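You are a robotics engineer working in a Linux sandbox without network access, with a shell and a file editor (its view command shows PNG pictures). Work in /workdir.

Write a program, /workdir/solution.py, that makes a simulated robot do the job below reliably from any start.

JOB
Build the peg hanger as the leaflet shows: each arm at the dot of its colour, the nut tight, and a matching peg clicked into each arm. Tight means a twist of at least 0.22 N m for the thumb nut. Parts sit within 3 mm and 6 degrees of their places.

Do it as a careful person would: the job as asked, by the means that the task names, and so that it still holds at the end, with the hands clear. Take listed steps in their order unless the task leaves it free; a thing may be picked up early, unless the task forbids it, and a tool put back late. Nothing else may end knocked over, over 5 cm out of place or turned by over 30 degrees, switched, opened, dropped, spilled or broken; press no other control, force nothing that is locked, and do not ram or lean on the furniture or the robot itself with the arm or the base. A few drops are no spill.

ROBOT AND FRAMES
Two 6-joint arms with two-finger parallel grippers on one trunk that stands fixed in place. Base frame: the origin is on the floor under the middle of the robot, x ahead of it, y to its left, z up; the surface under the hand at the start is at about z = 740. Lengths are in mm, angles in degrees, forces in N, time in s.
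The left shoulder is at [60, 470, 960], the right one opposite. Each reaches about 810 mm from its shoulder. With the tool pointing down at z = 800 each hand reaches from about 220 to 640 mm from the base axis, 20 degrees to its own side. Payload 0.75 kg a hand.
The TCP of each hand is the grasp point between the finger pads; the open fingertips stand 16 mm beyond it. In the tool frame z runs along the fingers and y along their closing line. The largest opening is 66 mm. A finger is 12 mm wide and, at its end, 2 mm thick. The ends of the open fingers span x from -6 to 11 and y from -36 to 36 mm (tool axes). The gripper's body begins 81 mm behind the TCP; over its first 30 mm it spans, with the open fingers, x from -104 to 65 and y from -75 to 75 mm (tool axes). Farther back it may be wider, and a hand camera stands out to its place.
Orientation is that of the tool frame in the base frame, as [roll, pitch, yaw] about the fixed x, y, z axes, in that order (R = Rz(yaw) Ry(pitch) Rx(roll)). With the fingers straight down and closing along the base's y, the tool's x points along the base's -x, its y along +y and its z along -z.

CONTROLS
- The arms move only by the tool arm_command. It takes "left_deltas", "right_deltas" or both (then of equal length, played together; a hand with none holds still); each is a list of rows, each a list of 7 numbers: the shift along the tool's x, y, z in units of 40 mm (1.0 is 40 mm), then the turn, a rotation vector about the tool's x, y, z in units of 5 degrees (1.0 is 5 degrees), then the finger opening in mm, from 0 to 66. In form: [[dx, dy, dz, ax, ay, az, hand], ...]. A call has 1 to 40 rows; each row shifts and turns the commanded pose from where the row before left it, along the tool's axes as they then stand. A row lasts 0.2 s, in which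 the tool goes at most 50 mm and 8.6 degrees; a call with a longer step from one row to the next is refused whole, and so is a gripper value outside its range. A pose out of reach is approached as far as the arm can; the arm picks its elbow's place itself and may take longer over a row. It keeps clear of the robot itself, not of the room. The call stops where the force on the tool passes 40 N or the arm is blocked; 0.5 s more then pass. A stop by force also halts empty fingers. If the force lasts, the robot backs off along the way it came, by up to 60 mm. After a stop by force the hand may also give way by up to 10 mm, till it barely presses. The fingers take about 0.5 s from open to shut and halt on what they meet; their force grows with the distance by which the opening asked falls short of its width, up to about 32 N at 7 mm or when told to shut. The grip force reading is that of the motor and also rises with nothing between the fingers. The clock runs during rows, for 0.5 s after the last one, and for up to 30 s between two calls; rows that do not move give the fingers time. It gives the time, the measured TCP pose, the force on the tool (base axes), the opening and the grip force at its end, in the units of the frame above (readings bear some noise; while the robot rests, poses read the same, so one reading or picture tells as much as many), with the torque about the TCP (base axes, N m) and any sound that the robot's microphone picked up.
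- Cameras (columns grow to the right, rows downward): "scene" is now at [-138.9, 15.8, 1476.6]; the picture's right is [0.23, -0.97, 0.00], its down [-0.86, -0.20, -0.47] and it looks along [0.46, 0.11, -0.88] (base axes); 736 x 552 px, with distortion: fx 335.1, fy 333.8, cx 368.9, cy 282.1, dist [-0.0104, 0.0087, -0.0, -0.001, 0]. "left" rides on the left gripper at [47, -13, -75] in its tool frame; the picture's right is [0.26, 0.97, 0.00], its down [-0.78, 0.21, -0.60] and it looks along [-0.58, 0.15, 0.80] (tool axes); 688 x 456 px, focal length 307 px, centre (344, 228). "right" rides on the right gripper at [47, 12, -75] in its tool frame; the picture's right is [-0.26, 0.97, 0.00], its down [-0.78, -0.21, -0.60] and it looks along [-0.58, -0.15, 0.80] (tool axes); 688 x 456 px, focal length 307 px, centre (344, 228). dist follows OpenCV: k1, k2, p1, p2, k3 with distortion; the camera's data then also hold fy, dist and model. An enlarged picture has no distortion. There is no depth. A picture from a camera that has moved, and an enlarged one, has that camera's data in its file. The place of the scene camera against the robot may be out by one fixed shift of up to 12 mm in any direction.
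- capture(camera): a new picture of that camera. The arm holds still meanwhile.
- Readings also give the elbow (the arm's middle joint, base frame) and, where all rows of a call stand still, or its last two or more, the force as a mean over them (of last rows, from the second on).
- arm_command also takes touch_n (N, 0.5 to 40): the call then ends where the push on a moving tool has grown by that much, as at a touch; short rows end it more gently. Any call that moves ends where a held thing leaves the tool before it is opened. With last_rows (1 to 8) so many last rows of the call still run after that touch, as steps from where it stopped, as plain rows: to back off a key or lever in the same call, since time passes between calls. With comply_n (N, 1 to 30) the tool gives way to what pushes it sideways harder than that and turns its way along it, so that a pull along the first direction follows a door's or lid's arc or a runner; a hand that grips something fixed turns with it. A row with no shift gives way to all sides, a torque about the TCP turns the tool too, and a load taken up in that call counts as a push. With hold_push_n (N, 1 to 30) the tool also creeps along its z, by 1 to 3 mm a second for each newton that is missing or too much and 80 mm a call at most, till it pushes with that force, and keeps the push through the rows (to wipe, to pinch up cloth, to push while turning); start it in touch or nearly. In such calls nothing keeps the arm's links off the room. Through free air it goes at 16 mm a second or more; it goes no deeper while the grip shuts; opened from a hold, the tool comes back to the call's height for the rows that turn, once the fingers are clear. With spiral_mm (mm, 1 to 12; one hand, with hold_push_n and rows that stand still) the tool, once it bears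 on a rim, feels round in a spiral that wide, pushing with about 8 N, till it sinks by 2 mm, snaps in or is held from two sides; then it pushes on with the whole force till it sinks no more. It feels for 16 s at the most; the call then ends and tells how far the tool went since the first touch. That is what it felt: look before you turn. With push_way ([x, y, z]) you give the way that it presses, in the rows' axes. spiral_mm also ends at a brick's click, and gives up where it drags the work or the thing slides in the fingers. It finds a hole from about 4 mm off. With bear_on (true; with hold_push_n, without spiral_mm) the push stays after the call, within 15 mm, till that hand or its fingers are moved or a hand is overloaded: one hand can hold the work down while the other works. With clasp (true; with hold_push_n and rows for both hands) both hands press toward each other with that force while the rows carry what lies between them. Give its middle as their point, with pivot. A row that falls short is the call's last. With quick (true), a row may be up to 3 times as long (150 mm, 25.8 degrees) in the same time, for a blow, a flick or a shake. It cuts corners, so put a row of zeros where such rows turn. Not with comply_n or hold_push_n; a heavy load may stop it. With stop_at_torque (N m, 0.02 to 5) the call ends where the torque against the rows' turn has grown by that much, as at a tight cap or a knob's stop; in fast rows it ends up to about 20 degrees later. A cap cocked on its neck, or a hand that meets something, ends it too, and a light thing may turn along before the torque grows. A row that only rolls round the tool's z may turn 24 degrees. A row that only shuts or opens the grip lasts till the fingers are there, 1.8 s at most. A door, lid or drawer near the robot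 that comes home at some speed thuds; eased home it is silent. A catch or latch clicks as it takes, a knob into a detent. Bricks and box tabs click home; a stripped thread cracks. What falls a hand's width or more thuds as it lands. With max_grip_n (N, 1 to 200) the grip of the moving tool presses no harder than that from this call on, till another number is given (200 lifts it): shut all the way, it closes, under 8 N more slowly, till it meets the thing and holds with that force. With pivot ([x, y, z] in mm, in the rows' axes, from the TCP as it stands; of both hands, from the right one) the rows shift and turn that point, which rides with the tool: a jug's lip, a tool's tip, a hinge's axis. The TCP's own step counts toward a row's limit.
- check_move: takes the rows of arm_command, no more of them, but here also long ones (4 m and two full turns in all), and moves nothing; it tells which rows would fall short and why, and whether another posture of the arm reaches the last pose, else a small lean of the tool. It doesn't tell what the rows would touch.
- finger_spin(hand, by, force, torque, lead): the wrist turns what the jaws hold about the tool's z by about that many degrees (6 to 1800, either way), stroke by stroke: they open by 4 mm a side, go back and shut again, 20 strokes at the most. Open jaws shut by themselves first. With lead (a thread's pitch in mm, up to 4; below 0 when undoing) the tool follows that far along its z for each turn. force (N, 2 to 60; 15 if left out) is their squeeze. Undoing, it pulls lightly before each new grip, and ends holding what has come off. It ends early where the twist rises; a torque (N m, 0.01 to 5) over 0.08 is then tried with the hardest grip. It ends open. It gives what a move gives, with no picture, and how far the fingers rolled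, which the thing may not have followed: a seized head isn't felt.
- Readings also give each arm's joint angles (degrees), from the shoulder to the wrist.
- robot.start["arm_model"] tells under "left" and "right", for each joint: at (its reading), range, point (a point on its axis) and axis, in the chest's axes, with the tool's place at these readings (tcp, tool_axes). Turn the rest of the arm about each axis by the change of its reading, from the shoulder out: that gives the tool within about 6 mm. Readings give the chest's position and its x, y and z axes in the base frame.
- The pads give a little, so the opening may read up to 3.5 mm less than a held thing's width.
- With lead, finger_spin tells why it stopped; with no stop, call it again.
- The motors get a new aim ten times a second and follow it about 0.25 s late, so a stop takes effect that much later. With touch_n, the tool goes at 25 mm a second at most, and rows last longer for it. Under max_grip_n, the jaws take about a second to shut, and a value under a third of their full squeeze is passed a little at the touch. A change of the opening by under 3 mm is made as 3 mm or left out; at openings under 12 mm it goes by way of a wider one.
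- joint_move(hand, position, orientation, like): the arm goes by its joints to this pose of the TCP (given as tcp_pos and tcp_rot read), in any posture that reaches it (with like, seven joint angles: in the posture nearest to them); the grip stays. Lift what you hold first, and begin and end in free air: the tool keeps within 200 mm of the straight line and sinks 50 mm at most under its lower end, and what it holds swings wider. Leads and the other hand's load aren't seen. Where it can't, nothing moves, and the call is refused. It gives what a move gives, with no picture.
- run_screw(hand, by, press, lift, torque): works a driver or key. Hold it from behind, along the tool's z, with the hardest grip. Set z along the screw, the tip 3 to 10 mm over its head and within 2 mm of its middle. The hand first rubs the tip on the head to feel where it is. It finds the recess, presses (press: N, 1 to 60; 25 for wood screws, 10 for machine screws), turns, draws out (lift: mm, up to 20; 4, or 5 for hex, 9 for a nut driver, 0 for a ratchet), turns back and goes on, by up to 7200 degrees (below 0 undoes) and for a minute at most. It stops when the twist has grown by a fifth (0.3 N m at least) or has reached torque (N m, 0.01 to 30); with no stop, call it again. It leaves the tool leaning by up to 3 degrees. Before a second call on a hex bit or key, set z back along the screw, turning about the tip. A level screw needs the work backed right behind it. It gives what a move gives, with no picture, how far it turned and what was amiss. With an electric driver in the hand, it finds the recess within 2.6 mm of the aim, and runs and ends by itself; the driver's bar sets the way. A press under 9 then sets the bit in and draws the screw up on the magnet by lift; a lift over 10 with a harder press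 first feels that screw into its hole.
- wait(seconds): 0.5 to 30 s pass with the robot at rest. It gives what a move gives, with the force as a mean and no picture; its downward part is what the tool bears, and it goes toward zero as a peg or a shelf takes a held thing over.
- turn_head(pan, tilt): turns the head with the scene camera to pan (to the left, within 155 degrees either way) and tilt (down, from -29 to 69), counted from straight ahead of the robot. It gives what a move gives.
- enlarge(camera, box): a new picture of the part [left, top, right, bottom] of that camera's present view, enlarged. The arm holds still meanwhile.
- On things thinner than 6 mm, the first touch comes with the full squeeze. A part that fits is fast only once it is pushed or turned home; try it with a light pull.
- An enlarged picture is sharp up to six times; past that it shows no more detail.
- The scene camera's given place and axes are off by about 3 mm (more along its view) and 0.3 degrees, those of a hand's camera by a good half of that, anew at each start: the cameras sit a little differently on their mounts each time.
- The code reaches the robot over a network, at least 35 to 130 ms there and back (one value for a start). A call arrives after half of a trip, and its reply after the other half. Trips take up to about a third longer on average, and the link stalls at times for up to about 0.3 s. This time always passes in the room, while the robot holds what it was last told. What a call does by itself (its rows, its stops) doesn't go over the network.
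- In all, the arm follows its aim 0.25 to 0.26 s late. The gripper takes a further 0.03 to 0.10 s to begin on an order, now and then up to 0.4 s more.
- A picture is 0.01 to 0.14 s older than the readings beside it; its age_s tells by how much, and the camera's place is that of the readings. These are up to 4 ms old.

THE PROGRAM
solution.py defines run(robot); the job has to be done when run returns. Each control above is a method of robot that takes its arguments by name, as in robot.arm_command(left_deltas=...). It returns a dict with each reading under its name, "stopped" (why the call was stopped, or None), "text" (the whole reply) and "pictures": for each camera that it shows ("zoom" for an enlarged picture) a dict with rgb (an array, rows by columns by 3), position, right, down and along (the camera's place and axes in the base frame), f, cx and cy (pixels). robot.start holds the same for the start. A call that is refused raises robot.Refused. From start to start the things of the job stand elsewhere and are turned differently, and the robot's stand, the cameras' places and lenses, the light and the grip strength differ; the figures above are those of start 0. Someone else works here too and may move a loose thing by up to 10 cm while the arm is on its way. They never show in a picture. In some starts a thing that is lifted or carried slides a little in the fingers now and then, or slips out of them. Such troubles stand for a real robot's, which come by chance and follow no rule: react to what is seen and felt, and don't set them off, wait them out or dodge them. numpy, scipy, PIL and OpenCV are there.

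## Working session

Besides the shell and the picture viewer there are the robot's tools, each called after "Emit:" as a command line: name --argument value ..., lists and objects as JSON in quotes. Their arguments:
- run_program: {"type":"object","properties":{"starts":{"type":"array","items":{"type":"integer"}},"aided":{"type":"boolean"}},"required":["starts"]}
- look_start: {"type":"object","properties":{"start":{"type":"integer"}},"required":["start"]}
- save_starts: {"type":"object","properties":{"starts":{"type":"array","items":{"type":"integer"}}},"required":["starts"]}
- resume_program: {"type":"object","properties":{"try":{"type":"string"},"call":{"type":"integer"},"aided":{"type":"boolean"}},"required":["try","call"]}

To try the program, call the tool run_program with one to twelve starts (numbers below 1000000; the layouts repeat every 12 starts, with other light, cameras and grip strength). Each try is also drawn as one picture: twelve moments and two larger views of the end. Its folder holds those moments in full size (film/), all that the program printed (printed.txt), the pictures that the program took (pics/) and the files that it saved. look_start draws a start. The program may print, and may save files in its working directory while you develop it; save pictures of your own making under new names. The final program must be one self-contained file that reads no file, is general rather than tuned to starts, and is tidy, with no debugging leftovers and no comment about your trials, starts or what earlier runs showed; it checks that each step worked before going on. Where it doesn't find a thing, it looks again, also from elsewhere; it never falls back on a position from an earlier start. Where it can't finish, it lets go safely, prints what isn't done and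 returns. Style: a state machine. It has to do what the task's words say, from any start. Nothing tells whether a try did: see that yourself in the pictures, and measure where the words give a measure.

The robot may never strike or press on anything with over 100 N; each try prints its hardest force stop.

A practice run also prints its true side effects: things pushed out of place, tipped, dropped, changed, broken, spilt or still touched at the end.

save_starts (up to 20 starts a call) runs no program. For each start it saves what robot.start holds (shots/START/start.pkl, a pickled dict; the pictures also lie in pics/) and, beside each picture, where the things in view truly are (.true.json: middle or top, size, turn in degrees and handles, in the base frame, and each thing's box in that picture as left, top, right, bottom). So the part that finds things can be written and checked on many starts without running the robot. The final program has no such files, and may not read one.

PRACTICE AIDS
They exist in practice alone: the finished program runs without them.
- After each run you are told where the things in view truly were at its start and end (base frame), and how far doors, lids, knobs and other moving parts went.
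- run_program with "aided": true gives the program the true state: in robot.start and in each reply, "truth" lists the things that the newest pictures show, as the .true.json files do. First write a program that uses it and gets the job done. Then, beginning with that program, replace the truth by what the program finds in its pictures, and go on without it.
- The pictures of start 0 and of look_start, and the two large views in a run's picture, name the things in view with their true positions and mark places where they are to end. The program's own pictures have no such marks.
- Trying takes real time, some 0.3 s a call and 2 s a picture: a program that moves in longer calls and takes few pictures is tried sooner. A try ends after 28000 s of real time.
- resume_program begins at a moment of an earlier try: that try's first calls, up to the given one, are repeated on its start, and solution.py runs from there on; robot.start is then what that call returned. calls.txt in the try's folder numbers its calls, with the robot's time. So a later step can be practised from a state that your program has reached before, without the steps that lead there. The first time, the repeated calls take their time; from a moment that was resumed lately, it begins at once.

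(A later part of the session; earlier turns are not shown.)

```bash
cd /workdir; cat dev/x0.py dev/e6.py dev/rec.py dev/replay.py dev/mk.sh dev/common.py dev/cal_arm.py dev/cal_peg.py
```

```text
def plan_view(view,z,xs,ys,step):
    X,Y=np.meshgrid(np.arange(*xs,step),np.arange(*ys,step),indexing='ij'); P=np.stack([X,Y,0*X+z],-1)
    return sample(view.rgb,view.pixels(P)),P
def find_stand(view):
    im,P=plan_view(view,820,(200,900),(-500,500),4.)
    hsv=cv2.cvtColor(im,cv2.COLOR_RGB2HSV); wood=((hsv[...,0]>18)&(hsv[...,0]<55)&(hsv[...,1]>.22)).astype(np.float32)
    r=np.hypot(*np.mgrid[-38:39,-38:39])*4
    k=((r>60)&(r<122))*1.-((r>135)&(r<150))*1.-(r<38)*2.
    s=cv2.filter2D(wood,-1,k.astype(np.float32)); return P[np.unravel_index(s.argmax(),s.shape)]
def find_dots(view):
    dots=[]
    for c in COLOURS:
        n,lab,st,ce=cv2.connectedComponentsWithStats((view.map(c)>.5).astype(np.uint8))
        for i in range(1,n):
            X=view.on_plane(ce[i],HUB_TOP); a=st[i,4]/view.scale(X)**2/abs(unit(X-view.eye)[2])
            if 35<a<100: dots.append((c,X))
    P=np.array([d[1] for d in dots]); best=None
    for a,b in itertools.permutations(P,2):
        F=upright(bearing(a-b),(a+b)/2); d=np.linalg.norm(apply(F,circle(DOT_CIRCLE,0,count=8))[:,None]-P,axis=2)
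        e=np.minimum(d.min(1),4).sum()
        if best is None or e<best[0]: best=(e,F,d)
    F=best[1]; F=upright((heading(F)+22.5)%45-22.5,F[:3,3]); d=np.linalg.norm(apply(F,circle(DOT_CIRCLE,0,count=8))[:,None]-P,axis=2)
    cols=[dots[r.argmin()][0] if r.min()<4 else None for r in d]
    return F,[c or cols[k-4] for k,c in enumerate(cols)]
def parkq(H): return H.links.solve(pose(tool_axes(-45*H.links.sign,0),[320,-730*H.links.sign,1050]))
def goto(H,q,rest=1):
    s=H.follow(H.sweep(H.angles,q),rest)
    if s: note('stopped',s)
def setup(robot):
    hands={s:Hand(robot,s) for s in('left','right')}; eyes=Eyes(robot,hands)
    for H in hands.values(): H.anchor(parkq(H))
    robot.turn_head(pan=0,tilt=48)
    s=eyes.capture('scene'); X=find_stand(s)
    v=eyes.zoom('scene',X[None],50); HUB,cols=find_dots(v); sh=hub_shape(cols)
    f=fit_shape(v,sh,HUB,HUB,[15,15,15,3,3,5]); HUB=eyes.calibrate(v,f,f.frame); note('hub',HUB[:3,3],heading(HUB),cols,f.share)
    for H in hands.values():
        X=HUB[:3,3]; az=bearing(X-H.links.shoulder)
        for i,(da,tilt,spin,dist) in enumerate([(0,28,0,300),(28,42,0,180),(15,40,60,190),(-15,40,-60,190),(-28,42,0,170)]):
            for dt in range(0,25,3):
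                Rm=tool_axes(az+da,tilt+dt)@rot_z(spin); d=unit([-0.33,-0.08*H.links.sign,0.94])
                T=pose(Rm,X-Rm@(eyes.seat(H.side)[:3,3]+d*dist)); T[2,3]=max(T[2,3],890); q=H.links.solve(T)
                if H.links.room(q)>2: break
            else: note('skip',i); continue
            goto(H,q,2)
            z=eyes.zoom(H.side,X[None],30+dist*(.14 if i==0 else .07 if i<3 else .03)); G=slide_search(z,[(sh,HUB)],9)@HUB
            f=fit_shape(z,sh,G,G,[15,15,15,4,4,4]); e=twist(inverse(HUB)@f.frame)
            if f.good(): HUB=eyes.calibrate(z,f,HUB)
            note('see',H.side,i,f.share,e,'trk',H.angles-q,'off',H.offsets,eyes.misfit.max())
        goto(H,parkq(H),0)
    note('hub',HUB[:3,3],heading(HUB),lean_of(HUB),[twist(m) for m in eyes.mounts.values()],eyes.misfit)
    return hands,eyes,HUB,cols

def run(robot):
    hands,eyes,HUB,cols=setup(robot); L,R=hands['left'],hands['right']
    # gripper portraits
    eye=eyes.outlook('scene').eye; H=R; P=np.array([330,-60,1020.]); d=unit(P-eye)
    for name,dirn,op in [('y+',[0,1,0],66),('x+',[1,0,0],66),('x+c',[1,0,0],10),('x-',[-1,0,0],10),('y-',[0,-1,0],10),('z',[.5,0,.86],30)]:
        best=None
        for a in range(0,360,10):
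            Rm=rot(d*a)@turn_onto(np.array(dirn,float)+1e-6,d); q=H.links.solve(pose(Rm,P+Rm[:,2]*60)); c=H.links.room(q)-.03*np.abs(q-H.angles).sum()
            if H.links.room(q)>0 and (best is None or c>best[0]): best=(c,q)
        if best is None: note('no',name); continue
        H.opening=op; goto(H,best[1],2); T=H.frame
        for k,(pts,m) in enumerate([(apply(T,[[0,0,-40]]),62),(apply(T,[[-10,0,-90]]),135)]):
            v=eyes.zoom('scene',pts,m); LOG.append(dict(kind='portrait',name=name+str(k),call=len(REC.calls)-1,cam=v.frame,T=T,w=H.width))
        v=eyes.capture('right'); LOG.append(dict(kind='own',call=len(REC.calls)-1,seat=eyes.seat('right'),w=H.width))
    goto(R,parkq(R),0)
    # noise against step size
    H=L; T=pose(tool_axes(-40,60),H.links.shoulder*[1,1,0]+[760*cos(40),-760*sin(40),960]); H.opening=0; goto(H,H.solve(T),2); note(H.angles)
    for step in [0.02,.2,1.,3.]:
        out=[]
        for i in range(7):
            H.send([raised(H.aim,-step)]); out.append(H.angles-H.links.solve(H.aim))
        note('step',step,'elbow',np.array(out)[:,2],'wrist',np.array(out)[:,4])
    # pressing
    T=pose(tool_axes(-45,40),[430,-20,775]); goto(H,H.solve(raised(T,130)),0); H.follow(H.line(H.frame,T),1); note('above',twist(inverse(T)@H.frame),H.force)
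    for n in [2,6,15,25]:
        before=H.frame; aim=H.aim
        s=H.send([H.aim]*6,hold_push_n=n,push_way=(H.aim[:3,:3].T@-UP).tolist())
        note('push',n,s,H.frame[:3,3]-T[:3,3],unrot(H.frame[:3,:3]@T[:3,:3].T),H.force,H.moment,H.reply['text'][:200].replace('\n',' | '))
    H.send([raised(H.aim,40)]*3); note('up',H.frame[:3,3]-T[:3,3],H.angles-H.offsets-H.links.solve(H.aim))
    H.anchor(H.solve(raised(T,20))-H.offsets)
    for F in [0,3,8,14,20,8,0]:
        G=raised(T,-23); q=H.solve(G); J=H.links.jacobian(q); tau=np.degrees(J[:3].T@[0,0,-F])/1000
        s=H.send(H.aims_for([q],np.degrees(tau/np.array([43,265,227,10,37,10])))*3)
        note('ff',F,s,H.frame[:3,3]-G[:3,3],unrot(H.frame[:3,:3]@T[:3,:3].T),H.force,H.moment,'lag',H.links.solve(H.aim)-H.reading,'tau',tau)
    H.follow(H.line(H.frame,raised(T,60)))

# ---- development recorder
import pickle as _pickle, time as _time
np.set_printoptions(precision=2, suppress=True, linewidth=200)
LOG = []
class Recorder:
    def __init__(s, robot):
        s.r = robot; s.Refused = robot.Refused; s.start = robot.start; s.calls = [('start', {}, s.pack(robot.start))]; s.t = 0
    def pack(s, rep):
        rep = dict(rep)
        if rep.get('pictures'):
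            rep['pictures'] = {k: dict(p, rgb=cv2.imencode('.png', np.ascontiguousarray(p['rgb']))[1]) for k, p in rep['pictures'].items()}
        return rep
    def __getattr__(s, name):
        def call(**kw):
            try: rep = getattr(s.r, name)(**kw)
            except s.r.Refused as e:
                s.calls.append((name, kw, 'REFUSED ' + str(e))); raise
            s.calls.append((name, kw, s.pack(rep))); s.t = rep.get('time_s', s.t)
            return rep
        return call
def note(*a):
    print('[%d %.0fs]' % (len(REC.calls) - 1, REC.t), *[x.round(2) if isinstance(x, np.ndarray) else round(float(x), 2) if isinstance(x, (float, np.floating)) else x for x in a])
_run = run
def run(robot):
    global REC
    if type(robot).__name__ in ('Replay', 'Fake'):
        REC = robot
        return _run(robot)
    REC = Recorder(robot); t0 = _time.time()
    try: _run(REC)
    finally:
        _pickle.dump(REC.calls, open('calls.pkl', 'wb')); _pickle.dump(LOG, open('log.pkl', 'wb'))
        print('real time', round(_time.time() - t0))
from common import *
class Done(BaseException): pass
class Replay:
    class Refused(Exception): pass
    def __init__(s,d,stop=None):
        s.C=calls(d); s.start=unpack(s.C[0][2]); s.calls=[0]; s.t=0; s.stop=stop or len(s.C)
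    def __getattr__(s,name):
        def call(**kw):
            i=len(s.calls)
            if i>=s.stop: raise Done()
            n,k,rep=s.C[i]; s.calls.append(0)
            if n!=name: print('DIVERGED at',i,n,name); raise Done()
            if isinstance(rep,str): raise s.Refused(rep)
            s.t=rep.get('time_s',s.t); return unpack(rep)
        return call
def load(path):
    ns={'__name__':'solution'}; exec(compile(open(path).read(),path,'exec'),ns); return ns
#!/bin/sh
# usage: mk.sh [extra files in dev/]  -> development solution.py with the recorder
cd /workdir; (cat src/[0-9]*.py; for f in "$@"; do cat dev/$f; done; cat dev/rec.py) > solution.py; python3 -m py_compile solution.py
import glob, pickle, os, sys, json
_src = ''.join(open(f).read() for f in sorted(glob.glob('/workdir/src/[0-9]*.py')))
open('/tmp/_all.py','w').write(_src)
exec(compile(_src, '/tmp/_all.py', 'exec'))
np.set_printoptions(precision=2, suppress=True, linewidth=170)
def runlog(n):
    d = glob.glob('/workdir/runs/%03d_*'%n)[0] if isinstance(n,int) else n
    return d, pickle.load(open(d+'/log.pkl','rb'))
def getview(n, name):
    d, L = runlog(n)
    l = [l for l in L if l['kind']=='pic' and l['name']==name][0]
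    v = View(dict(l['pic'], rgb=cv2.imread(f'{d}/{name}.png')[:,:,::-1].copy())); v.log = l
    return v
def overlay(view, items, blockers=(), s=1, edges=False):
    im = cv2.resize(view.rgb.astype(np.uint8)[:,:,::-1].copy(), None, fx=s, fy=s, interpolation=cv2.INTER_CUBIC)
    for shape, frame in items:
        if edges or (not shape.colour and not shape.marks):
            E = np.vstack([so.edges for so in shape.solids]); eye = apply(inverse(frame), view.eye)
            sight = unit(eye-E[:,0]); ok = ~shape.hides(eye, E[:,0]+0.3*unit(E[:,2]+E[:,3]))
            ok &= (apply(frame,E[:,0])-view.eye)@view.frame[:3,2]>5
            for p in view.pixels(apply(frame,E[ok,0])):
                if np.abs(p).max()<5000: cv2.circle(im, tuple(int(x) for x in ((p+.5)*s-.5)*16), 12, (0,0,255), -1, cv2.LINE_AA, 4)
        for pts, px, n, c in visible_outlines(view, shape, frame, blockers):
            for p in px: cv2.circle(im, tuple(int(x) for x in ((p+.5)*s-.5)*16), 14, (255,0,255), -1, cv2.LINE_AA, 4)
    return im
def sheet(ims, cols, out='/workdir/m1.png', sc=1):
    h=max(i.shape[0] for i in ims); w=max(i.shape[1] for i in ims)
    W=np.zeros((h*((len(ims)+cols-1)//cols), w*cols,3),np.uint8)
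    for k,i in enumerate(ims): W[(k//cols)*h:(k//cols)*h+i.shape[0],(k%cols)*w:(k%cols)*w+i.shape[1]]=i
    cv2.imwrite(out, cv2.resize(W,None,fx=sc,fy=sc,interpolation=cv2.INTER_AREA))
from scipy.optimize import least_squares
from scipy.spatial import cKDTree
def calibrate(make, p, keys, obs, rounds=3, reach=5, prior=None):
    """obs: list of [view, frame, blockers]; frames are refined in place"""
    for it in range(rounds):
        sh=make(p); data=[]
        for v,F,bl in obs:
            pts=[]
            for _,px,n,c in visible_outlines(v,sh,F,bl):
                o,ok=find_edges(v,px,n,c,reach); pts.append(np.c_[(px+n*o[:,None]),n*4][ok])
            data.append(np.vstack(pts))
        cache={}
        def one(sh,i,d):
            v,F,bl=obs[i]; F=F@untwist(d)
            M=np.vstack([np.c_[px,n*4] for _,px,n,c in visible_outlines(v,sh,F,[])])
            j=cKDTree(M).query(data[i])[1]
            return ((data[i][:,:2]-M[j,:2])*M[j,2:]/4).sum(1)
        x=np.array([p[k] for k in keys]); D=np.zeros((len(obs),6))
        for gn in range(2):
            sh=make(dict(p,**dict(zip(keys,x)))); r0=[one(sh,i,D[i]) for i in range(len(obs))]; r=np.concatenate(r0)
            J=np.zeros((len(r),len(keys)+6*len(obs)))
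            for a,k in enumerate(keys):
                x2=x.copy(); x2[a]+=.05; s2=make(dict(p,**dict(zip(keys,x2))))
                J[:,a]=(np.concatenate([one(s2,i,D[i]) for i in range(len(obs))])-r)/.05
            o=0
            for i in range(len(obs)):
                for a in range(6):
                    d=D[i].copy(); d[a]+=.03; J[o:o+len(r0[i]),len(keys)+6*i+a]=(one(sh,i,d)-r0[i])/.03
                o+=len(r0[i])
            w=1/(1+(r/1.0)**2); w[np.abs(J).max(1)>40]=0
            A=J.T@(J*w[:,None])+np.eye(J.shape[1])*2; s=-np.linalg.solve(A,J.T@(w*r))
            x+=s[:len(keys)]; D+=s[len(keys):].reshape(-1,6)
        p.update(zip(keys,x))
        for i in range(len(obs)): obs[i][1]=obs[i][1]@untwist(D[i])
        print('rms',np.sqrt(np.median(r**2)).round(2),{k:round(float(p[k]),2) for k in keys})
    print('sd',np.sqrt(np.diag(np.linalg.inv(A)))[:len(keys)]*.5)
def silhouette(v,sh,F,s=1):
    im=np.zeros((int(v.height*s),int(v.width*s)),np.uint8)
    for so in sh.solids:
        cv2.fillConvexPoly(im,cv2.convexHull((v.pixels(apply(F,so.corners))*s).round().astype(np.int32)),1)
    return im
def coarse(v,sh,F,R=80):
    m=silhouette(v,sh,F).astype(np.float32); t=cv2.copyMakeBorder(v.map(sh.colour)*2-1,R,R,R,R,cv2.BORDER_CONSTANT,value=0)
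    c=cv2.matchTemplate(t,m,cv2.TM_CCORR); s=np.array(cv2.minMaxLoc(c)[3])-R
    c=v.pixels(apply(F,sh.corners.mean(0))); return pose(None,v.eye)@pose(turn_onto(v.rays(c),v.rays(c+s)))@pose(None,-v.eye)@F

def calls(d):
    if isinstance(d,int): d=glob.glob('/workdir/runs/%03d_*'%d)[0]
    return pickle.load(open(d+'/calls.pkl','rb'))
def unpack(rep):
    rep=dict(rep)
    if rep.get('pictures'): rep['pictures']={k:dict(p,rgb=cv2.imdecode(p['rgb'],1)) for k,p in rep['pictures'].items()}
    return rep
def callview(C,i,frame=None):
    v=View(list(unpack(C[i][2])['pictures'].values())[0])
    if frame is not None: v.frame=frame
    return v
from common import *
def arm(p,c='blue'):
    # origin: middle of the socket's top; x from the T-head to the socket
    x0=-101+p['R']; b=p['bev']
    return Shape([box((x0,x0+p['tt']),(-p['tw'],p['tw']),(-p['H'],p['h']-p['H']),b),box((x0+1,-p['R']+2),(-p['w'],p['w']),(-p['H'],p['h']-p['H']),b),
      lathe([(p['R']-b,-p['H']),(p['R'],b-p['H']),(p['R'],-p['rb']),(p['R']-p['rb'],0)],count=32)],c,[Mark(circle(p['hole'],-p['hd'],count=16),None)] if p['hole'] else [])
p=dict(R=9.5,tt=6,tw=8.5,H=18,h=14,w=5,bev=.4,rb=.6,hole=0,hd=1.5)
if __name__=='__main__':
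    F0=upright(-4,[460+41*cos(-4),314+41*sin(-4),758]); obs=[]; sh=arm(p)
    for n in ['arm1_z','arm2_z','arm3_z','arm4_z']:
        v=getview(5,n); G=coarse(v,sh,F0); f=fit_shape(v,sh,G,G,[10,10,10,3,3,3],reaches=(4,2,1,.5)); print(f.share,twist(inverse(F0)@f.frame)); obs.append([v,f.frame,[]])
    calibrate(arm,p,['R','tt','tw','H','h','w'],obs)
    for v,F,_ in obs: print(twist(inverse(F0)@F))
    sheet([overlay(v,[(arm(dict(p,hole=3.5)),F)]) for v,F,_ in obs],2)
    from cal_hub import hubshape,findhub,H,p as hp
    hp['dr']=4.6; obs=[[v,findhub(v,hubshape(hp),H).frame,[]] for v in [getview(4,n) for n in ['hub1_z','hub2_z','hub3_z','hub4_z','s_hub']]]
    calibrate(hubshape,hp,['dr'],obs,2)
    for v,F,_ in obs: print(twist(inverse(H)@F))
from common import *
def peg(p,c='red'):
    # origin: under the collar; x across the jaws, y through the flat faces
    prof=[(p['a0'],p['ch']-.5),(p['a1'],p['z1']),(p['a2'],60)]
    b=.4
    body=Solid([(sx*(a-bx),sy*(p['t']-by),z-(bz if z==60 else 0)) for a,z in prof for sx in(1,-1) for sy in(1,-1) for bx,by,bz in[(b,0,b),(0,b,b),(b,b,0)]])
    return Shape([body,lathe([(p['R'],0),(p['R'],p['ch']-.8),(p['R']-.8,p['ch'])])],c)
p=dict(a0=6.3,a1=6.3,z1=48,a2=2.8,t=5.3,R=7.3,ch=4)
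def nut(p):
    sol=[lathe([(p['r0'],-p['h']),(p['r0'],0)],count=32)]+[lathe([(p['rl'],-p['h']),(p['rl'],0)],((p['R']-p['rl'])*cos(a),(p['R']-p['rl'])*sin(a)),16) for a in range(0,360,45)]
    return Shape(sol,'teal',[Mark(circle(p['hole'],0,count=16),None)])
if __name__=='__main__':
    obs=[]; sh=peg(p); ims=[]
    F0=upright(-82,[579,-193,760])
    for n,R in [('peg1_z',40),('peg2_z',40),('peg3_z',30)]:
        v=getview(4,n); G=coarse(v,sh,F0,R); f=fit_shape(v,sh,G,G,[10,10,10,3,3,3],reaches=(4,2,1,.5)); print(f.share,twist(inverse(F0)@f.frame)); obs.append([v,f.frame,[]])
    calibrate(peg,p,list(p),obs)
    for v,F,_ in obs: print(twist(inverse(F0)@F))
    ims+=[overlay(v,[(peg(p),F)]) for v,F,_ in obs]
    q=dict(r0=15.5,h=16,rl=5,R=17.3,hole=5.3); sh=nut(q); obs=[]
    F0=upright(0,[497,-374,756])
    for n in['nut1_z','nut2_z']:
        v=getview(4,n); best=None
        for a in range(0,45,9):
            G=coarse(v,sh,F0@upright(a,[0,0,0]),120); f=fit_shape(v,sh,G,G,[10,10,3,2,2,5],reaches=(4,2,1,.5))
            if best is None or f.share>best.share: best=f
        print(best.share,twist(inverse(F0)@best.frame)); obs.append([v,best.frame,[]])
    calibrate(nut,q,['r0','h','rl','hole'],obs)
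    for v,F,_ in obs: print(twist(inverse(F0)@F),v.eye)
    ims+=[overlay(v,[(nut(q),F)]) for v,F,_ in obs]
    from cal_hub import hubshape,findhub,H,p as hp
    from cal_hub2 import rect
    hp['dr']=4.65; v=getview(4,'hub4_z'); F=findhub(v,hubshape(hp),H).frame
    ims.append(rect(v,F,0,5,50,-15,15,15,90))
    sheet(ims,2)
```

View /workdir/start0/pics/000_scene.png

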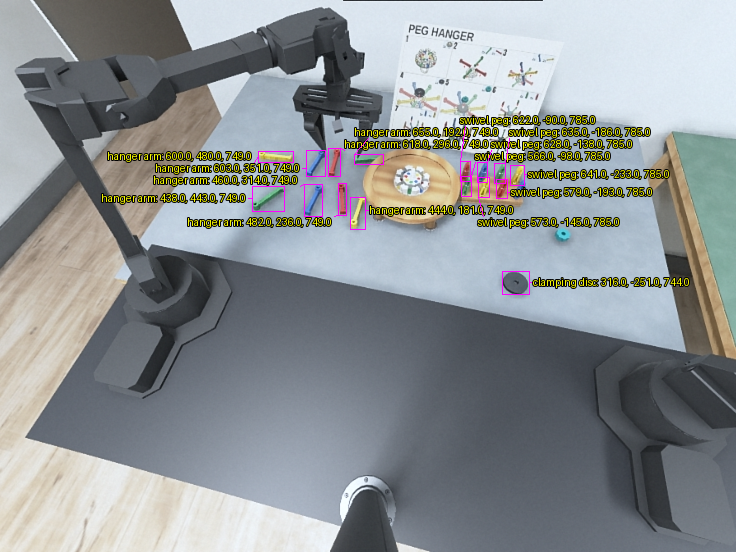

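```bash
cd /workdir; ls runs/004_start0 runs/005_start0 runs/007_start0 runs/009_start0; cat runs/009_start0/printed.txt | cut -c1-260 | head -60; python3 - <<'E'
import cv2,numpy as np
ims=[cv2.imread(f'runs/004_start0/{n}.png') for n in ['hub1_z','hub2_z','hub3_z','hub4_z']]
ims=[cv2.resize(i,(688,456)) for i in ims]
cv2.imwrite('m1.png',np.vstack([np.hstack(ims[:2]),np.hstack(ims[2:])]))
E
```

```text
runs/004_start0:
arm1_f.png
arm1_z.png
arm2_f.png
arm2_z.png
arm3_f.png
arm3_z.png
calls.txt
disc1_f.png
disc1_z.png
disc2_f.png
disc2_z.png
film
film.png
hub1_f.png
hub1_z.png
hub2_f.png
hub2_z.png
hub3_f.png
hub3_z.png
hub4_f.png
hub4_z.png
hub5_f.png
hub5_z.png
hub6_f.png
hub6_z.png
log.pkl
nut1_f.png
nut1_z.png
nut2_f.png
nut2_z.png
peg1_f.png
peg1_z.png
peg2_f.png
peg2_z.png
peg3_f.png
peg3_z.png
pics
printed.txt
s_full.png
s_hub.png
s_l1.png
s_l2.png
s_l4.png
s_l6.png
s_l8.png
s_stand.png
solution.py

runs/005_start0:
arm1_f.png
arm1_z.png
arm2_f.png
arm2_z.png
arm3_f.png
arm3_z.png
arm4_f.png
arm4_z.png
calls.txt
film
film.png
h1.png
h2.png
log.pkl
pics
printed.txt
s0.png
s1.png
s2.png
s_end.png
s_in_12.png
s_in_6.png
s_side_15.png
s_turn.png
s_up_15.png
s_up_30.png
solution.py

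runs/007_start0:
calls.txt
film
film.png
log.pkl
pics
printed.txt
solution.py

runs/009_start0:
calls.pkl
calls.txt
film
film.png
log.pkl
pics
printed.txt
solution.py
[5 5s] hub [524.46  53.48 831.01] 0.12 ['green', 'blue', 'red', 'yellow', 'green', 'blue', 'red', 'yellow'] 0.97
[7 10s] see left 0 0.97 [-5.19 -5.18  3.85  0.55 -0.46 -0.76] trk [-0.   -0.2   0.7  -0.52 -0.    1.21] off [-0.25  0.07  0.02 -0.45  0.07  0.7 ] 8.56
[9 13s] see left 1 0.99 [-4.38 -5.41  5.32  0.14 -0.75 -0.11] trk [-0.32 -0.21  0.52  1.3  -0.12 -0.49] off [-0.75  0.16  0.03  0.73  0.15  0.29] 6.11
[11 16s] see left 2 1.0 [-1.81  1.4   1.    0.06  0.17  0.11] trk [ 0.1  -0.03  0.12  0.13  0.13 -0.2 ] off [-0.68  0.12  0.04  0.87  0.09 -0.11] 1.51
[13 20s] see left 3 1.0 [-0.38  0.13  0.08  0.09  0.08  0.02] trk [ 0.22 -0.07  0.4   0.21  0.03 -0.33] off [-0.42  0.03  0.11  0.9   0.04 -0.09] 1.55
[15 23s] see left 4 1.0 [-0.1   0.27 -0.21  0.12  0.04  0.01] trk [ 0.04 -0.19  0.3  -0.4  -0.12  0.44] off [-0.4  -0.03  0.17  0.94  0.07 -0.1 ] 1.54
[18 33s] see right 0 0.97 [ -3.39 -17.6   -9.79  -3.72   0.85  -0.01] trk [ 0.02 -0.25  0.3   0.94 -2.11 -0.02] off [ 0.17 -0.22 -0.23  0.86 -1.66 -0.01] 12.31
[20 36s] see right 1 1.0 [-5.78  2.38  0.79 -1.09  0.74  1.35] trk [-0.2   0.12  0.2   0.66 -1.33 -0.15] off [-0.19  0.   -0.03  1.79 -2.41 -0.3 ] 12.27
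[22 39s] see right 2 0.99 [-1.84  2.38  0.27 -0.52  0.86  0.29] trk [-0.09  0.    0.6   0.69 -0.91 -0.95] off [-0.23  0.04  0.01  2.04 -2.83 -0.53] 14.76
[24 43s] see right 3 0.99 [ 2.8  -1.28  0.34 -0.23  0.06 -0.3 ] trk [-0.07 -0.25  0.82  0.31 -0.7  -0.77] off [-0.19 -0.12  0.58  2.37 -3.4  -1.07] 5.77
[26 46s] see right 4 0.99 [-1.76  1.65 -0.01 -0.17  0.17  0.18] trk [-0.12 -0.15  0.03  0.3   0.21 -0.15] off [-0.25 -0.04  0.26  2.32 -3.05 -1.11] 2.9
[27 52s] hub [522.24  52.81 832.7 ] 0.41 0.07 [array([ 0.89, -0.49,  2.38, -0.06,  0.06,  0.03]), array([-0.54,  1.12,  2.22, -0.12,  0.02,  0.02]), array([ 1.78,  1.57, -2.92,  0.09, -0.13,  0.03])] [0.97 1.54 0.57 0.25 0.26 0.41 2.57 2.68 1.48 2.9  2.1 ]
[53 94s] [39.98 57.72 33.87  0.35 28.44 -0.37]
[60 100s] step 0.02 elbow [1.97 1.87 1.78 1.76 1.74 1.67 1.66] wrist [-0.    0.   -0.07 -0.08 -0.08 -0.07 -0.08]
[67 106s] step 0.2 elbow [1.51 1.18 0.92 0.81 0.33 0.43 0.46] wrist [-0.04  0.02  0.03  0.09  0.21  0.26  0.2 ]
[74 112s] step 1.0 elbow [ 0.26  0.06 -0.13 -0.3   0.02  0.21 -0.  ] wrist [0.38 0.53 0.55 0.72 0.5  0.46 0.6 ]
[81 118s] step 3.0 elbow [ 0.41 -0.07 -0.5  -0.56 -0.95 -0.5  -0.18] wrist [0.25 0.56 0.78 0.76 1.06 0.67 0.63]
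[83 122s] above [-42.9   -2.37 -44.65   0.76  -1.82   0.12] [-0.2  1.2 -0.4]
[84 123s] push 2 None [ 3.43 -5.03 61.54] [-2.16 -1.31 -0.1 ] [-2.4  2.5  7.1] [0.27 0.16 0.13] time_s: 123.4 | left_tcp_pos: [428.4, -30.4, 837.5] | left_tcp_rot: [179.9, 42.8, 133.6] | left_ft_force: [-2.4, 2.5, 7.1] | left_mean force: [-1.65, 1.67, 3.46] | 
[85 125s] push 6 None [ 3.75 -5.4  61.46] [-2.31 -1.46 -0.15] [-3.9  4.9  9.9] [0.3  0.15 0.15] time_s: 125.2 | left_tcp_pos: [428.7, -30.8, 837.4] | left_tcp_rot: [179.9, 43.0, 133.6] | left_ft_force: [-3.9, 4.9, 9.9] | left_mean force: [-3.13, 3.64, 8.68] | 
[86 127s] push 15 None [ 5.89 -8.29 61.35] [-3.29 -2.4  -0.19] [-5.4  4.3 15.7] [0.42 0.15 0.18] time_s: 127.0 | left_tcp_pos: [430.7, -33.8, 837.3] | left_tcp_rot: [-180.0, 44.3, 133.6] | left_ft_force: [-5.4, 4.3, 15.7] | left_mean force: [-6.03, 7.23, 14.15
[87 129s] push 25 None [  8.18 -11.45  61.14] [-4.5  -3.33 -0.22] [-11.6  15.   25. ] [0.41 0.18 0.19] time_s: 128.8 | left_tcp_pos: [432.8, -37.0, 837.1] | left_tcp_rot: [-179.8, 45.9, 133.7] | left_ft_force: [-11.6, 15.0, 25.0] | left_mean force: [-10.05, 12
[88 130s] up [ 4.59 -5.94 61.77] [-0.2   4.42  0.95 -6.73 -5.84  6.96]
[90 132s] ff 0 stopped in row 3 (left hand): the force on the tool passed its limit at 40 N (the readings are from after the stop); the commanded pose is now the measured one [ 10.59 -15.25  84.26] [-4.99 -3.83  0.17] [ 1.6 -3.2  3.4] [-0.2  -0.03 -0.07] lag [
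[91 134s] ff 3 stopped in row 4 (left hand): the force on the tool passed its limit at 46 N (the readings are from after the stop); the commanded pose is now the measured one [ 11.27 -16.17  84.35] [-5.69 -3.92  0.03] [-1.7  3.9  5.5] [-0.14  0.03 -0.07] lag [
[92 135s] ff 8 stopped in row 4 (left hand): the force on the tool passed its limit at 56 N (the readings are from after the stop); the commanded pose is now the measured one [ 12.64 -17.77  84.16] [-5.92 -4.66  0.18] [-0.8  1.4  4.4] [ 0.16 -0.01  0.11] lag [
[93 137s] ff 14 stopped in row 5 (left hand): the force on the tool passed its limit at 40 N (the readings are from after the stop); the commanded pose is now the measured one [ 13.64 -17.63  84.16] [-6.76 -3.92  0.76] [ 1.9 -3.   0.1] [0.21 0.08 0.22] lag [-0
[94 138s] ff 20 stopped in row 5 (left hand): the force on the tool passed its limit at 40 N (the readings are from after the stop); the commanded pose is now the measured one [ 13.73 -17.71  83.97] [-6.39 -4.14  0.73] [-1.6 -1.1  2.5] [0.21 0.09 0.16] lag [ 0
[95 140s] ff 8 stopped in row 5 (left hand): the force on the tool passed its limit at 44 N (the readings are from after the stop); the commanded pose is now the measured one [ 14.36 -18.38  84.36] [-6.46 -4.46  0.06] [ 1.7 -2.9  0.8] [0.21 0.05 0.17] lag [-0.
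[96 141s] ff 0 stopped in row 4 (left hand): the force on the tool passed its limit at 44 N (the readings are from after the stop); the commanded pose is now the measured one [ 14.94 -19.02  84.47] [-6.68 -4.71 -0.38] [ 1.  -2.   0.5] [0.1  0.03 0.1 ] lag [ 0.
real time 237
```

View /workdir/m1.png

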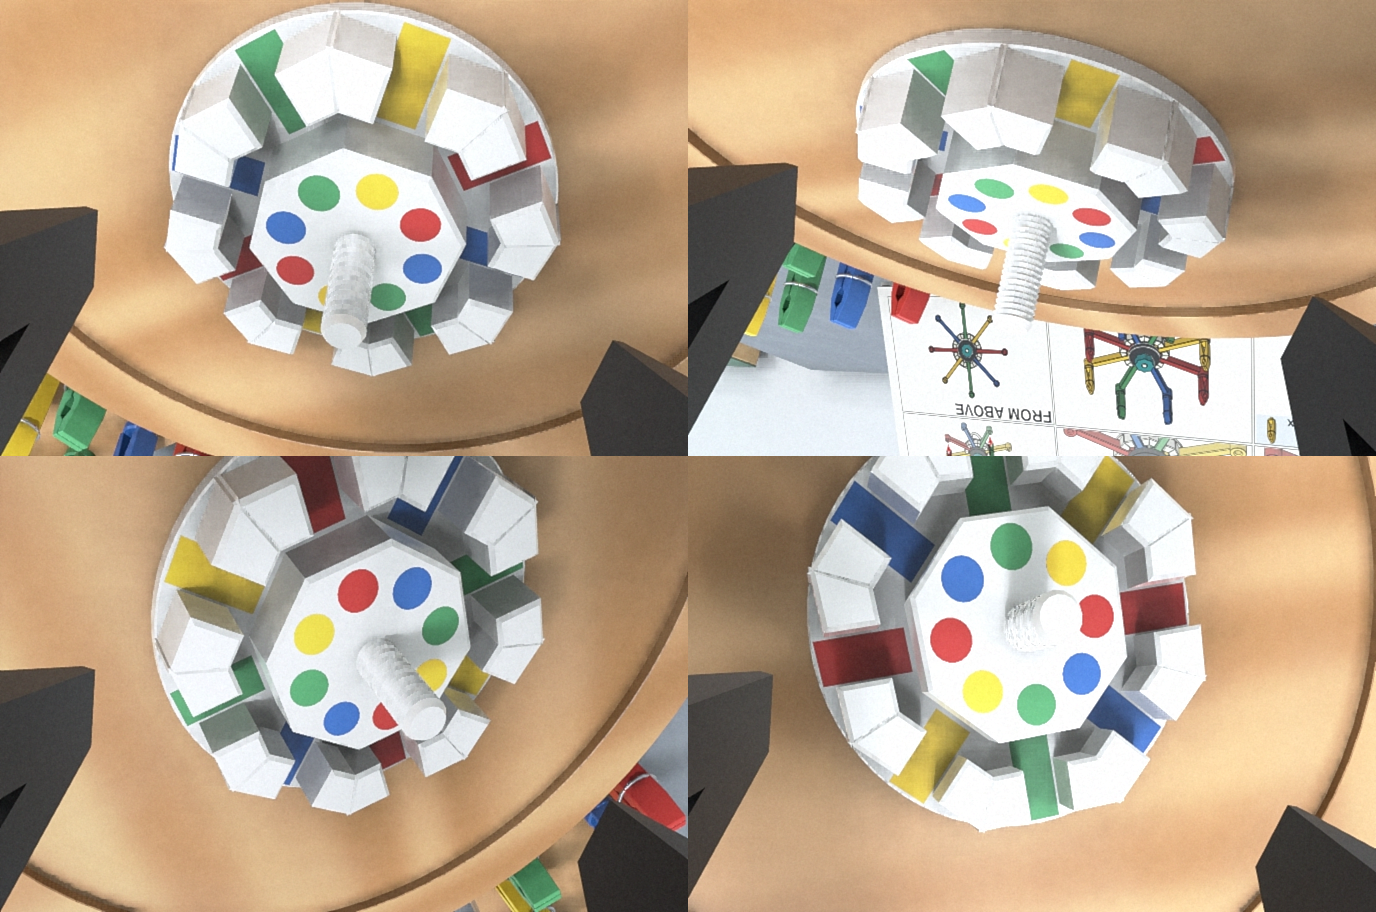

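```bash
cd /workdir; cut -c1-220 runs/005_start0/printed.txt | tail -30; sed -n 1,75p dev/e4.py | cut -c1-200 | tail -40; python3 - <<'E'
import cv2,numpy as np
ims=[cv2.imread(f'runs/005_start0/{n}.png') for n in ['s0','s_side_15','s_turn','s_up_15','s_up_30','s_end']]
ims=[cv2.resize(i,(490,368)) for i in ims]
cv2.imwrite('m1.png',np.vstack([np.hstack(ims[:3]),np.hstack(ims[3:])]))
E
```

```text
left_moment: [-0.17, -0.15, 0.06]
left_grip_width: 8.4
left_finger_force: 32.7
left_joint angles: [42.5, 44.8, 0.0, 62.4, 0.1, 47.6, -0.3]
left_elbow: [247.0, 298.9, 1131.0]
right_tcp_pos: [323.1, -721.7, 1058.5]
right_tcp_rot: [178.7, -1.6, -180.0]
right_ft_force: [0.1, -1.4, 0.2]
right_mean force: [0.1, -0.07, 0.05]
right_moment: [0.02, -0.01, 0.02]
right_grip_width: 66.0
right_finger_force: 0.1
right_joint angles: [-43.6, 2.3, 0.0, 87.6, -0.2, 92.3, -43.6]
right_elbow: [112.1, -518.9, 1257.1]
left joints allow a turn about the tool's z of: [170.0, -170.0]
chest position: [0.1, -0.1, 960.0]
chest axes: [[1.0, 0.0, 0.0], [0.0, 1.0, 0.0], [0.0, 0.0, 1.0]]
head pan, tilt: [13.1, 62.0]
up left t 35.3 cmd [521.  49. 871.] err [-2.2 -0.3 -8. ] rot [ 0.7  0.6 -0.4] F [-5.5, 4.1, -2.9] w 8.4 None []
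up left t 37.5 cmd [521.  49. 886.] err [ -3.1   1.1 -17.7] rot [ 1.4  1.4 -0.4] F [-3.5, 3.7, -4.7] w 8.4 None []
back left t 40.5 cmd [521.  49. 856.] err [ 0.  -2.1  6.1] rot [-0.1 -0.1 -0.3] F [1.7, -2.4, 4.8] w 8.4 None []
in left t 42.3 cmd [515.  55. 856.] err [ 4.3 -6.8  5.3] rot [-0.8 -1.  -0.4] F [18.1, -18.6, 4.7] w 8.4 None []
in left t 44.3 cmd [509.  61. 856.] err [ 5.5 -7.9 11.5] rot [-1.4 -1.5 -0.4] F [17.6, -17.7, 7.5] w 8.4 None []
back left t 46.7 cmd [521.  49. 856.] err [-1.3 -0.6  5.2] rot [ 0.1 -0.1 -0.4] F [-11.1, 9.6, 0.7] w 8.4 None []
side left t 49.1 cmd [506.  34. 856.] err [12.4 12.1  4.9] rot [ 0.7 -0.7  0.5] F [1.9, 6.5, 3.2] w 8.4 None []
back left t 51.7 cmd [521.  49. 856.] err [-2.2 -2.4  4.5] rot [ 0.1 -0.1 -0.4] F [-3.4, 1.9, 3.4] w 8.4 None []
turn left t 53.3 cmd [521.  49. 856.] err [-0.7 -1.6  5.1] rot [-0.2 -0.3 -0.5] F [-10.6, 9.4, 1.7] w 8.4 None []
 left t 54.6 cmd [521.  49. 856.] err [-0.2 -3.2  4.1] rot [ 0.1 -0.3 -0.1] F [0.1, -3.2, 4.9] w 8.4 None []
 left t 56.9 cmd [521.  49. 856.] err [-0.2 -3.3  4.1] rot [ 0.1 -0.3 -0.1] F [0.9, -1.0, 0.6] w 40.2 None []
 left t 58.5 cmd [501.  69. 933.] err [ -0.5  -1.8 -16.8] rot [ 1.   0.8 -0.1] F [8.1, -8.5, -2.4] w 40.2 None []
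        park={'left':pose(tool(45,0,0),[320,730,1050]),'right':pose(tool(-45,0,0),[320,-730,1050])}
        for H in (L,R): jgo(H,park[H.side],speed=1.05)
        robot.turn_head(pan=0,tilt=48)
        s=View_(robot,'scene','s_full'); X=find_stand(s)
        v=View_(robot,'scene','s_hub',around(s,X,50)); HUB,cols=find_dots(v); sh=hub_shape(cols)
        f=fit_shape(v,sh,HUB,HUB,[15,15,15,.5,.5,5]); HUB=f.frame; print('hub',HUB[:3,3].round(1),heading(HUB).round(1),lean_of(HUB),cols,f.share)
        LOG.append(dict(kind='hub',F=HUB,cols=cols))
        View_(robot,'scene','s_leaf',around(s,X+[230,0,60],150))
        rng=np.random.default_rng(1)
        for H in (L,R):
            X=HUB[:3,3]; az=azim(H.side,X); E=[np.eye(4)]
            def see(name,full=False):
                if full:
                    v=View_(robot,H.side,name+'_f',hand=H); G=slide_search(v,[(sh,HUB)],10)@HUB
                    E[0]=fit_shape(v,sh,G,G,[15,15,15,4,4,4]).frame; E[1:]=[v,inverse(H.T)@v.frame]
                v=E[1]; v.frame=H.T@E[2]
                z=View_(robot,H.side,name,around(v,E[0][:3,3],34),hand=H); G=slide_search(z,[(sh,E[0])],3)@E[0]
                f=fit_shape(z,sh,G,G,[15,15,15,4,4,4]); E[0]=f.frame
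                LOG.append(dict(kind='see',name=name,side=H.side,F=f.frame,share=f.share,T=H.T.copy(),q=H.q.copy(),cmd=H.cmd.copy(),cam=z.frame,cov=f.covariance))
                print('   see',name,round(f.share,2),twist(inverse(HUB)@f.frame).round(2))
            jgo(H,pose(tool(az,35,0),X+[0,0,140]-80*np.array([cos(az),sin(az),0])))
            for i,(da,tilt,spin,dist) in enumerate([(0,40,0,170),(25,45,0,170),(-25,45,0,170),(0,25,0,260),(0,55,0,190),(0,40,50,170),(0,40,100,190),(0,40,150,230),(0,40,-50,170),(0,40,-100,190),(20,4
                for dt in range(0,25,3):
                    Rm=tool(az+da,tilt+dt,spin); d=unit([-0.33, 0.08 if H.side=='left' else -0.08, 0.94])
                    T=pose(Rm,X-Rm@(CAMOFF[H.side]+d*dist)); q=ik(H.side,T)
                    if q is not None and q[1]<66 and q[3]>22: break
                else: print('skip',i); continue
                if T[2,3]<885: T[2,3]=885; q=ik(H.side,T)
                if q is None: continue
                jgo(H,T,still=2,tag='p%d'%i); see('%s_p%d'%(H.side,i),True)
            q0=ik(H.side,H.cmd)
            for j,amp in [(0,1.),(1,1.2),(3,1.2),(4,3),(5,2),(6,3)]:
                for k,u in enumerate([-1,-.5,0,.25,.5,.75,1,.75,.5,.25,0,-.25,-.5,0]):
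                    q=q0.copy(); q[j]+=u*amp
                    play(H,[fk(H.side,q)]*2,'j%d'%j,quiet=True)
                    if k in(0,2,6,10) and j in (0,4,6): see('%s_j%d_%d'%(H.side,j,k))
            jgo(H,pose(tool(az,35,0),X+[0,0,140]-80*np.array([cos(az),sin(az),0])))
            jgo(H,park[H.side])
    finally:
        dump()
```

View /workdir/m1.png

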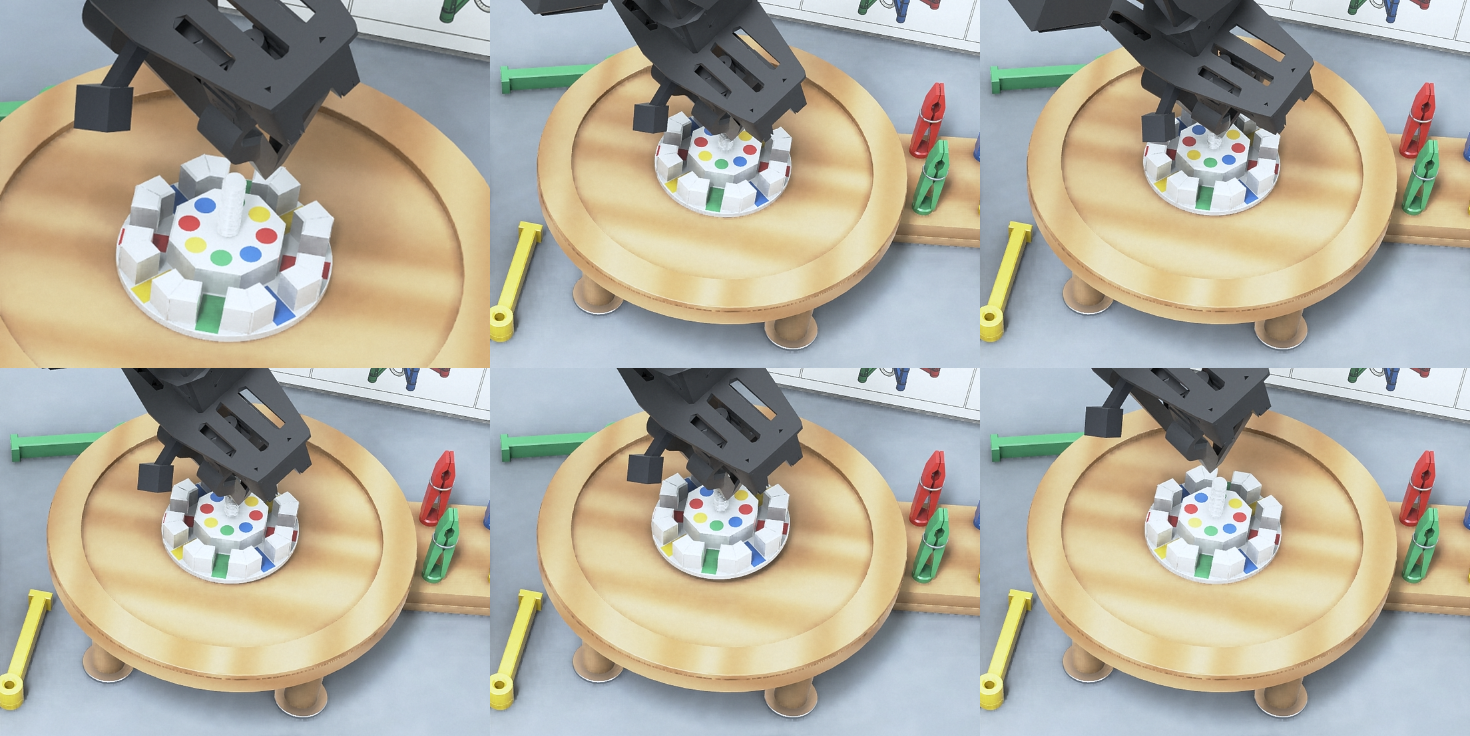

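```bash
cd /workdir; tail -22 runs/005_start0/solution.py | cut -c1-260; cut -c1-200 runs/005_start0/printed.txt | sed -n 1,22p; python3 - <<'E'
import cv2,numpy as np
ims=[cv2.imread(f'runs/004_start0/{n}.png') for n in ['s_l1','s_l2','s_l4','s_l6']]
ims=[cv2.resize(i,(690,518)) for i in ims]
cv2.imwrite('m1.png',np.vstack([np.hstack(ims[:2]),np.hstack(ims[2:])]))
E
```

```text
        stud = np.array([521,49,853.]); az=azim('left',stud); Rm=tool(az,25,0)
        L.grip=40
        jgo(L,pose(Rm,stud+[0,0,40]),still=2)
        shot(robot,'scene','s0',[375,140,455,200])
        L.go(pose(Rm,stud+[0,0,3]),step=8,still=2)
        shot(robot,'scene','s1',[375,140,455,200]); shot(robot,'left','h1',hand=L)
        L.grip=0; rep=L.go(L.cmd,still=5,tag='grip'); print(rep['text'])
        shot(robot,'scene','s2',[355,140,475,235]); shot(robot,'left','h2',hand=L)
        base=L.cmd.copy()
        for name,d in [('up',[0,0,15]),('up',[0,0,30]),('back',[0,0,0]),('in',[-6,6,0]),('in',[-12,12,0]),('back',[0,0,0]),('side',[-15,-15,0]),('back',[0,0,0])]:
            g=base.copy(); g[:3,3]+=d
            rep=L.go(g,step=4,still=3,tag=name)
            if name!='back': shot(robot,'scene','s_%s_%d'%(name,max(np.abs(d))),[355,140,475,235])
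            if rep['stopped']: print(rep['text']); break
        g=base.copy(); g[:3,:3]=Rz(12)@g[:3,:3]
        L.go(g,still=3,tag='turn'); shot(robot,'scene','s_turn',[355,140,475,235])
        L.go(base,still=1)
        L.grip=40; L.go(L.cmd,still=4)
        L.go(pose(Rm,stud+[-20,20,80]),still=2)
        shot(robot,'scene','s_end',[355,140,475,235])
    finally:
        dump()
 left t 2.0 cmd [440. 330. 950.] err [ 1.4 -1.7 -7.2] rot [0.1 1.  0.3] F [9.9, -4.2, 0.1] w 66.0 None q [20.2 13.1  0.  95.5  0.3 72.4  0.3]
arm1 left t 5.4 cmd [462.8 322.7 833.9] err [ 1.8 -1.9  5.5] rot [-0.6 -0.4  0.3] F [1.1, -0.5, 4.0] w 66.0 None q [ 20.1  24.9   0.   99.    0.4  55.5 -91.2]
arm2 left t 9.3 cmd [391.8 338.2 824.9] err [ 1.1 -1.5 -3.1] rot [ 0.   1.  -0.3] F [6.3, -2.9, -3.6] w 66.0 None q [ 21.7   7.9   0.  142.9  -2.   -4.9   2.2]
arm3 left t 14.8 cmd [441.6 325.1 831.6] err [-2.  -2.   3.4] rot [-0.7 -0.3 -0.1] F [-8.0, 2.9, -0.2] w 66.0 None q [  20.8   13.6    0.   122.4    1.6   23.5 -161.9]
arm4 left t 22.5 cmd [457.2 305.3 833.9] err [-0.7 -1.7  2.4] rot [-0.4 -0.2 -0.2] F [-9.0, 4.4, 0.2] w 66.0 None q [22.6 25.2  0.  99.3  0.4 55.2 90.9]
 left t 26.4 cmd [440. 200. 950.] err [  0.1   2.3 -11.1] rot [0.8 1.4 0.4] F [4.2, -2.9, -2.2] w 66.0 None q [34.3 12.6  0.  99.1  2.5 50.  -6.6]
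 left t 28.6 cmd [521.  49. 893.] err [-1.8  1.2  1.7] rot [ 0.1  0.1 -0.2] F [-10.2, 10.3, 0.3] w 39.9 None q [42.4 42.1  0.  60.6  0.1 52.4 -0.3]
 left t 30.8 cmd [521.  49. 856.] err [ 0.6 -1.   6.2] rot [-0.2 -0.2 -0.2] F [2.4, -2.7, 3.6] w 39.9 None []
grip left t 33.0 cmd [521.  49. 856.] err [ 0.  -1.4  5.3] rot [-0.1 -0.1 -0.3] F [-7.3, 6.5, 2.0] w 8.4 None []
time_s: 33.0
left_tcp_pos: [521.0, 47.6, 861.3]
left_tcp_rot: [-180.0, 25.2, 137.3]
left_ft_force: [-7.3, 6.5, 2.0]
left_mean force: [-6.01, 5.13, 1.69]
left_moment: [-0.17, -0.15, 0.06]
left_grip_width: 8.4
left_finger_force: 32.7
left_joint angles: [42.5, 44.8, 0.0, 62.4, 0.1, 47.6, -0.3]
left_elbow: [247.0, 298.9, 1131.0]
right_tcp_pos: [323.1, -721.7, 1058.5]
right_tcp_rot: [178.7, -1.6, -180.0]
right_ft_force: [0.1, -1.4, 0.2]
```

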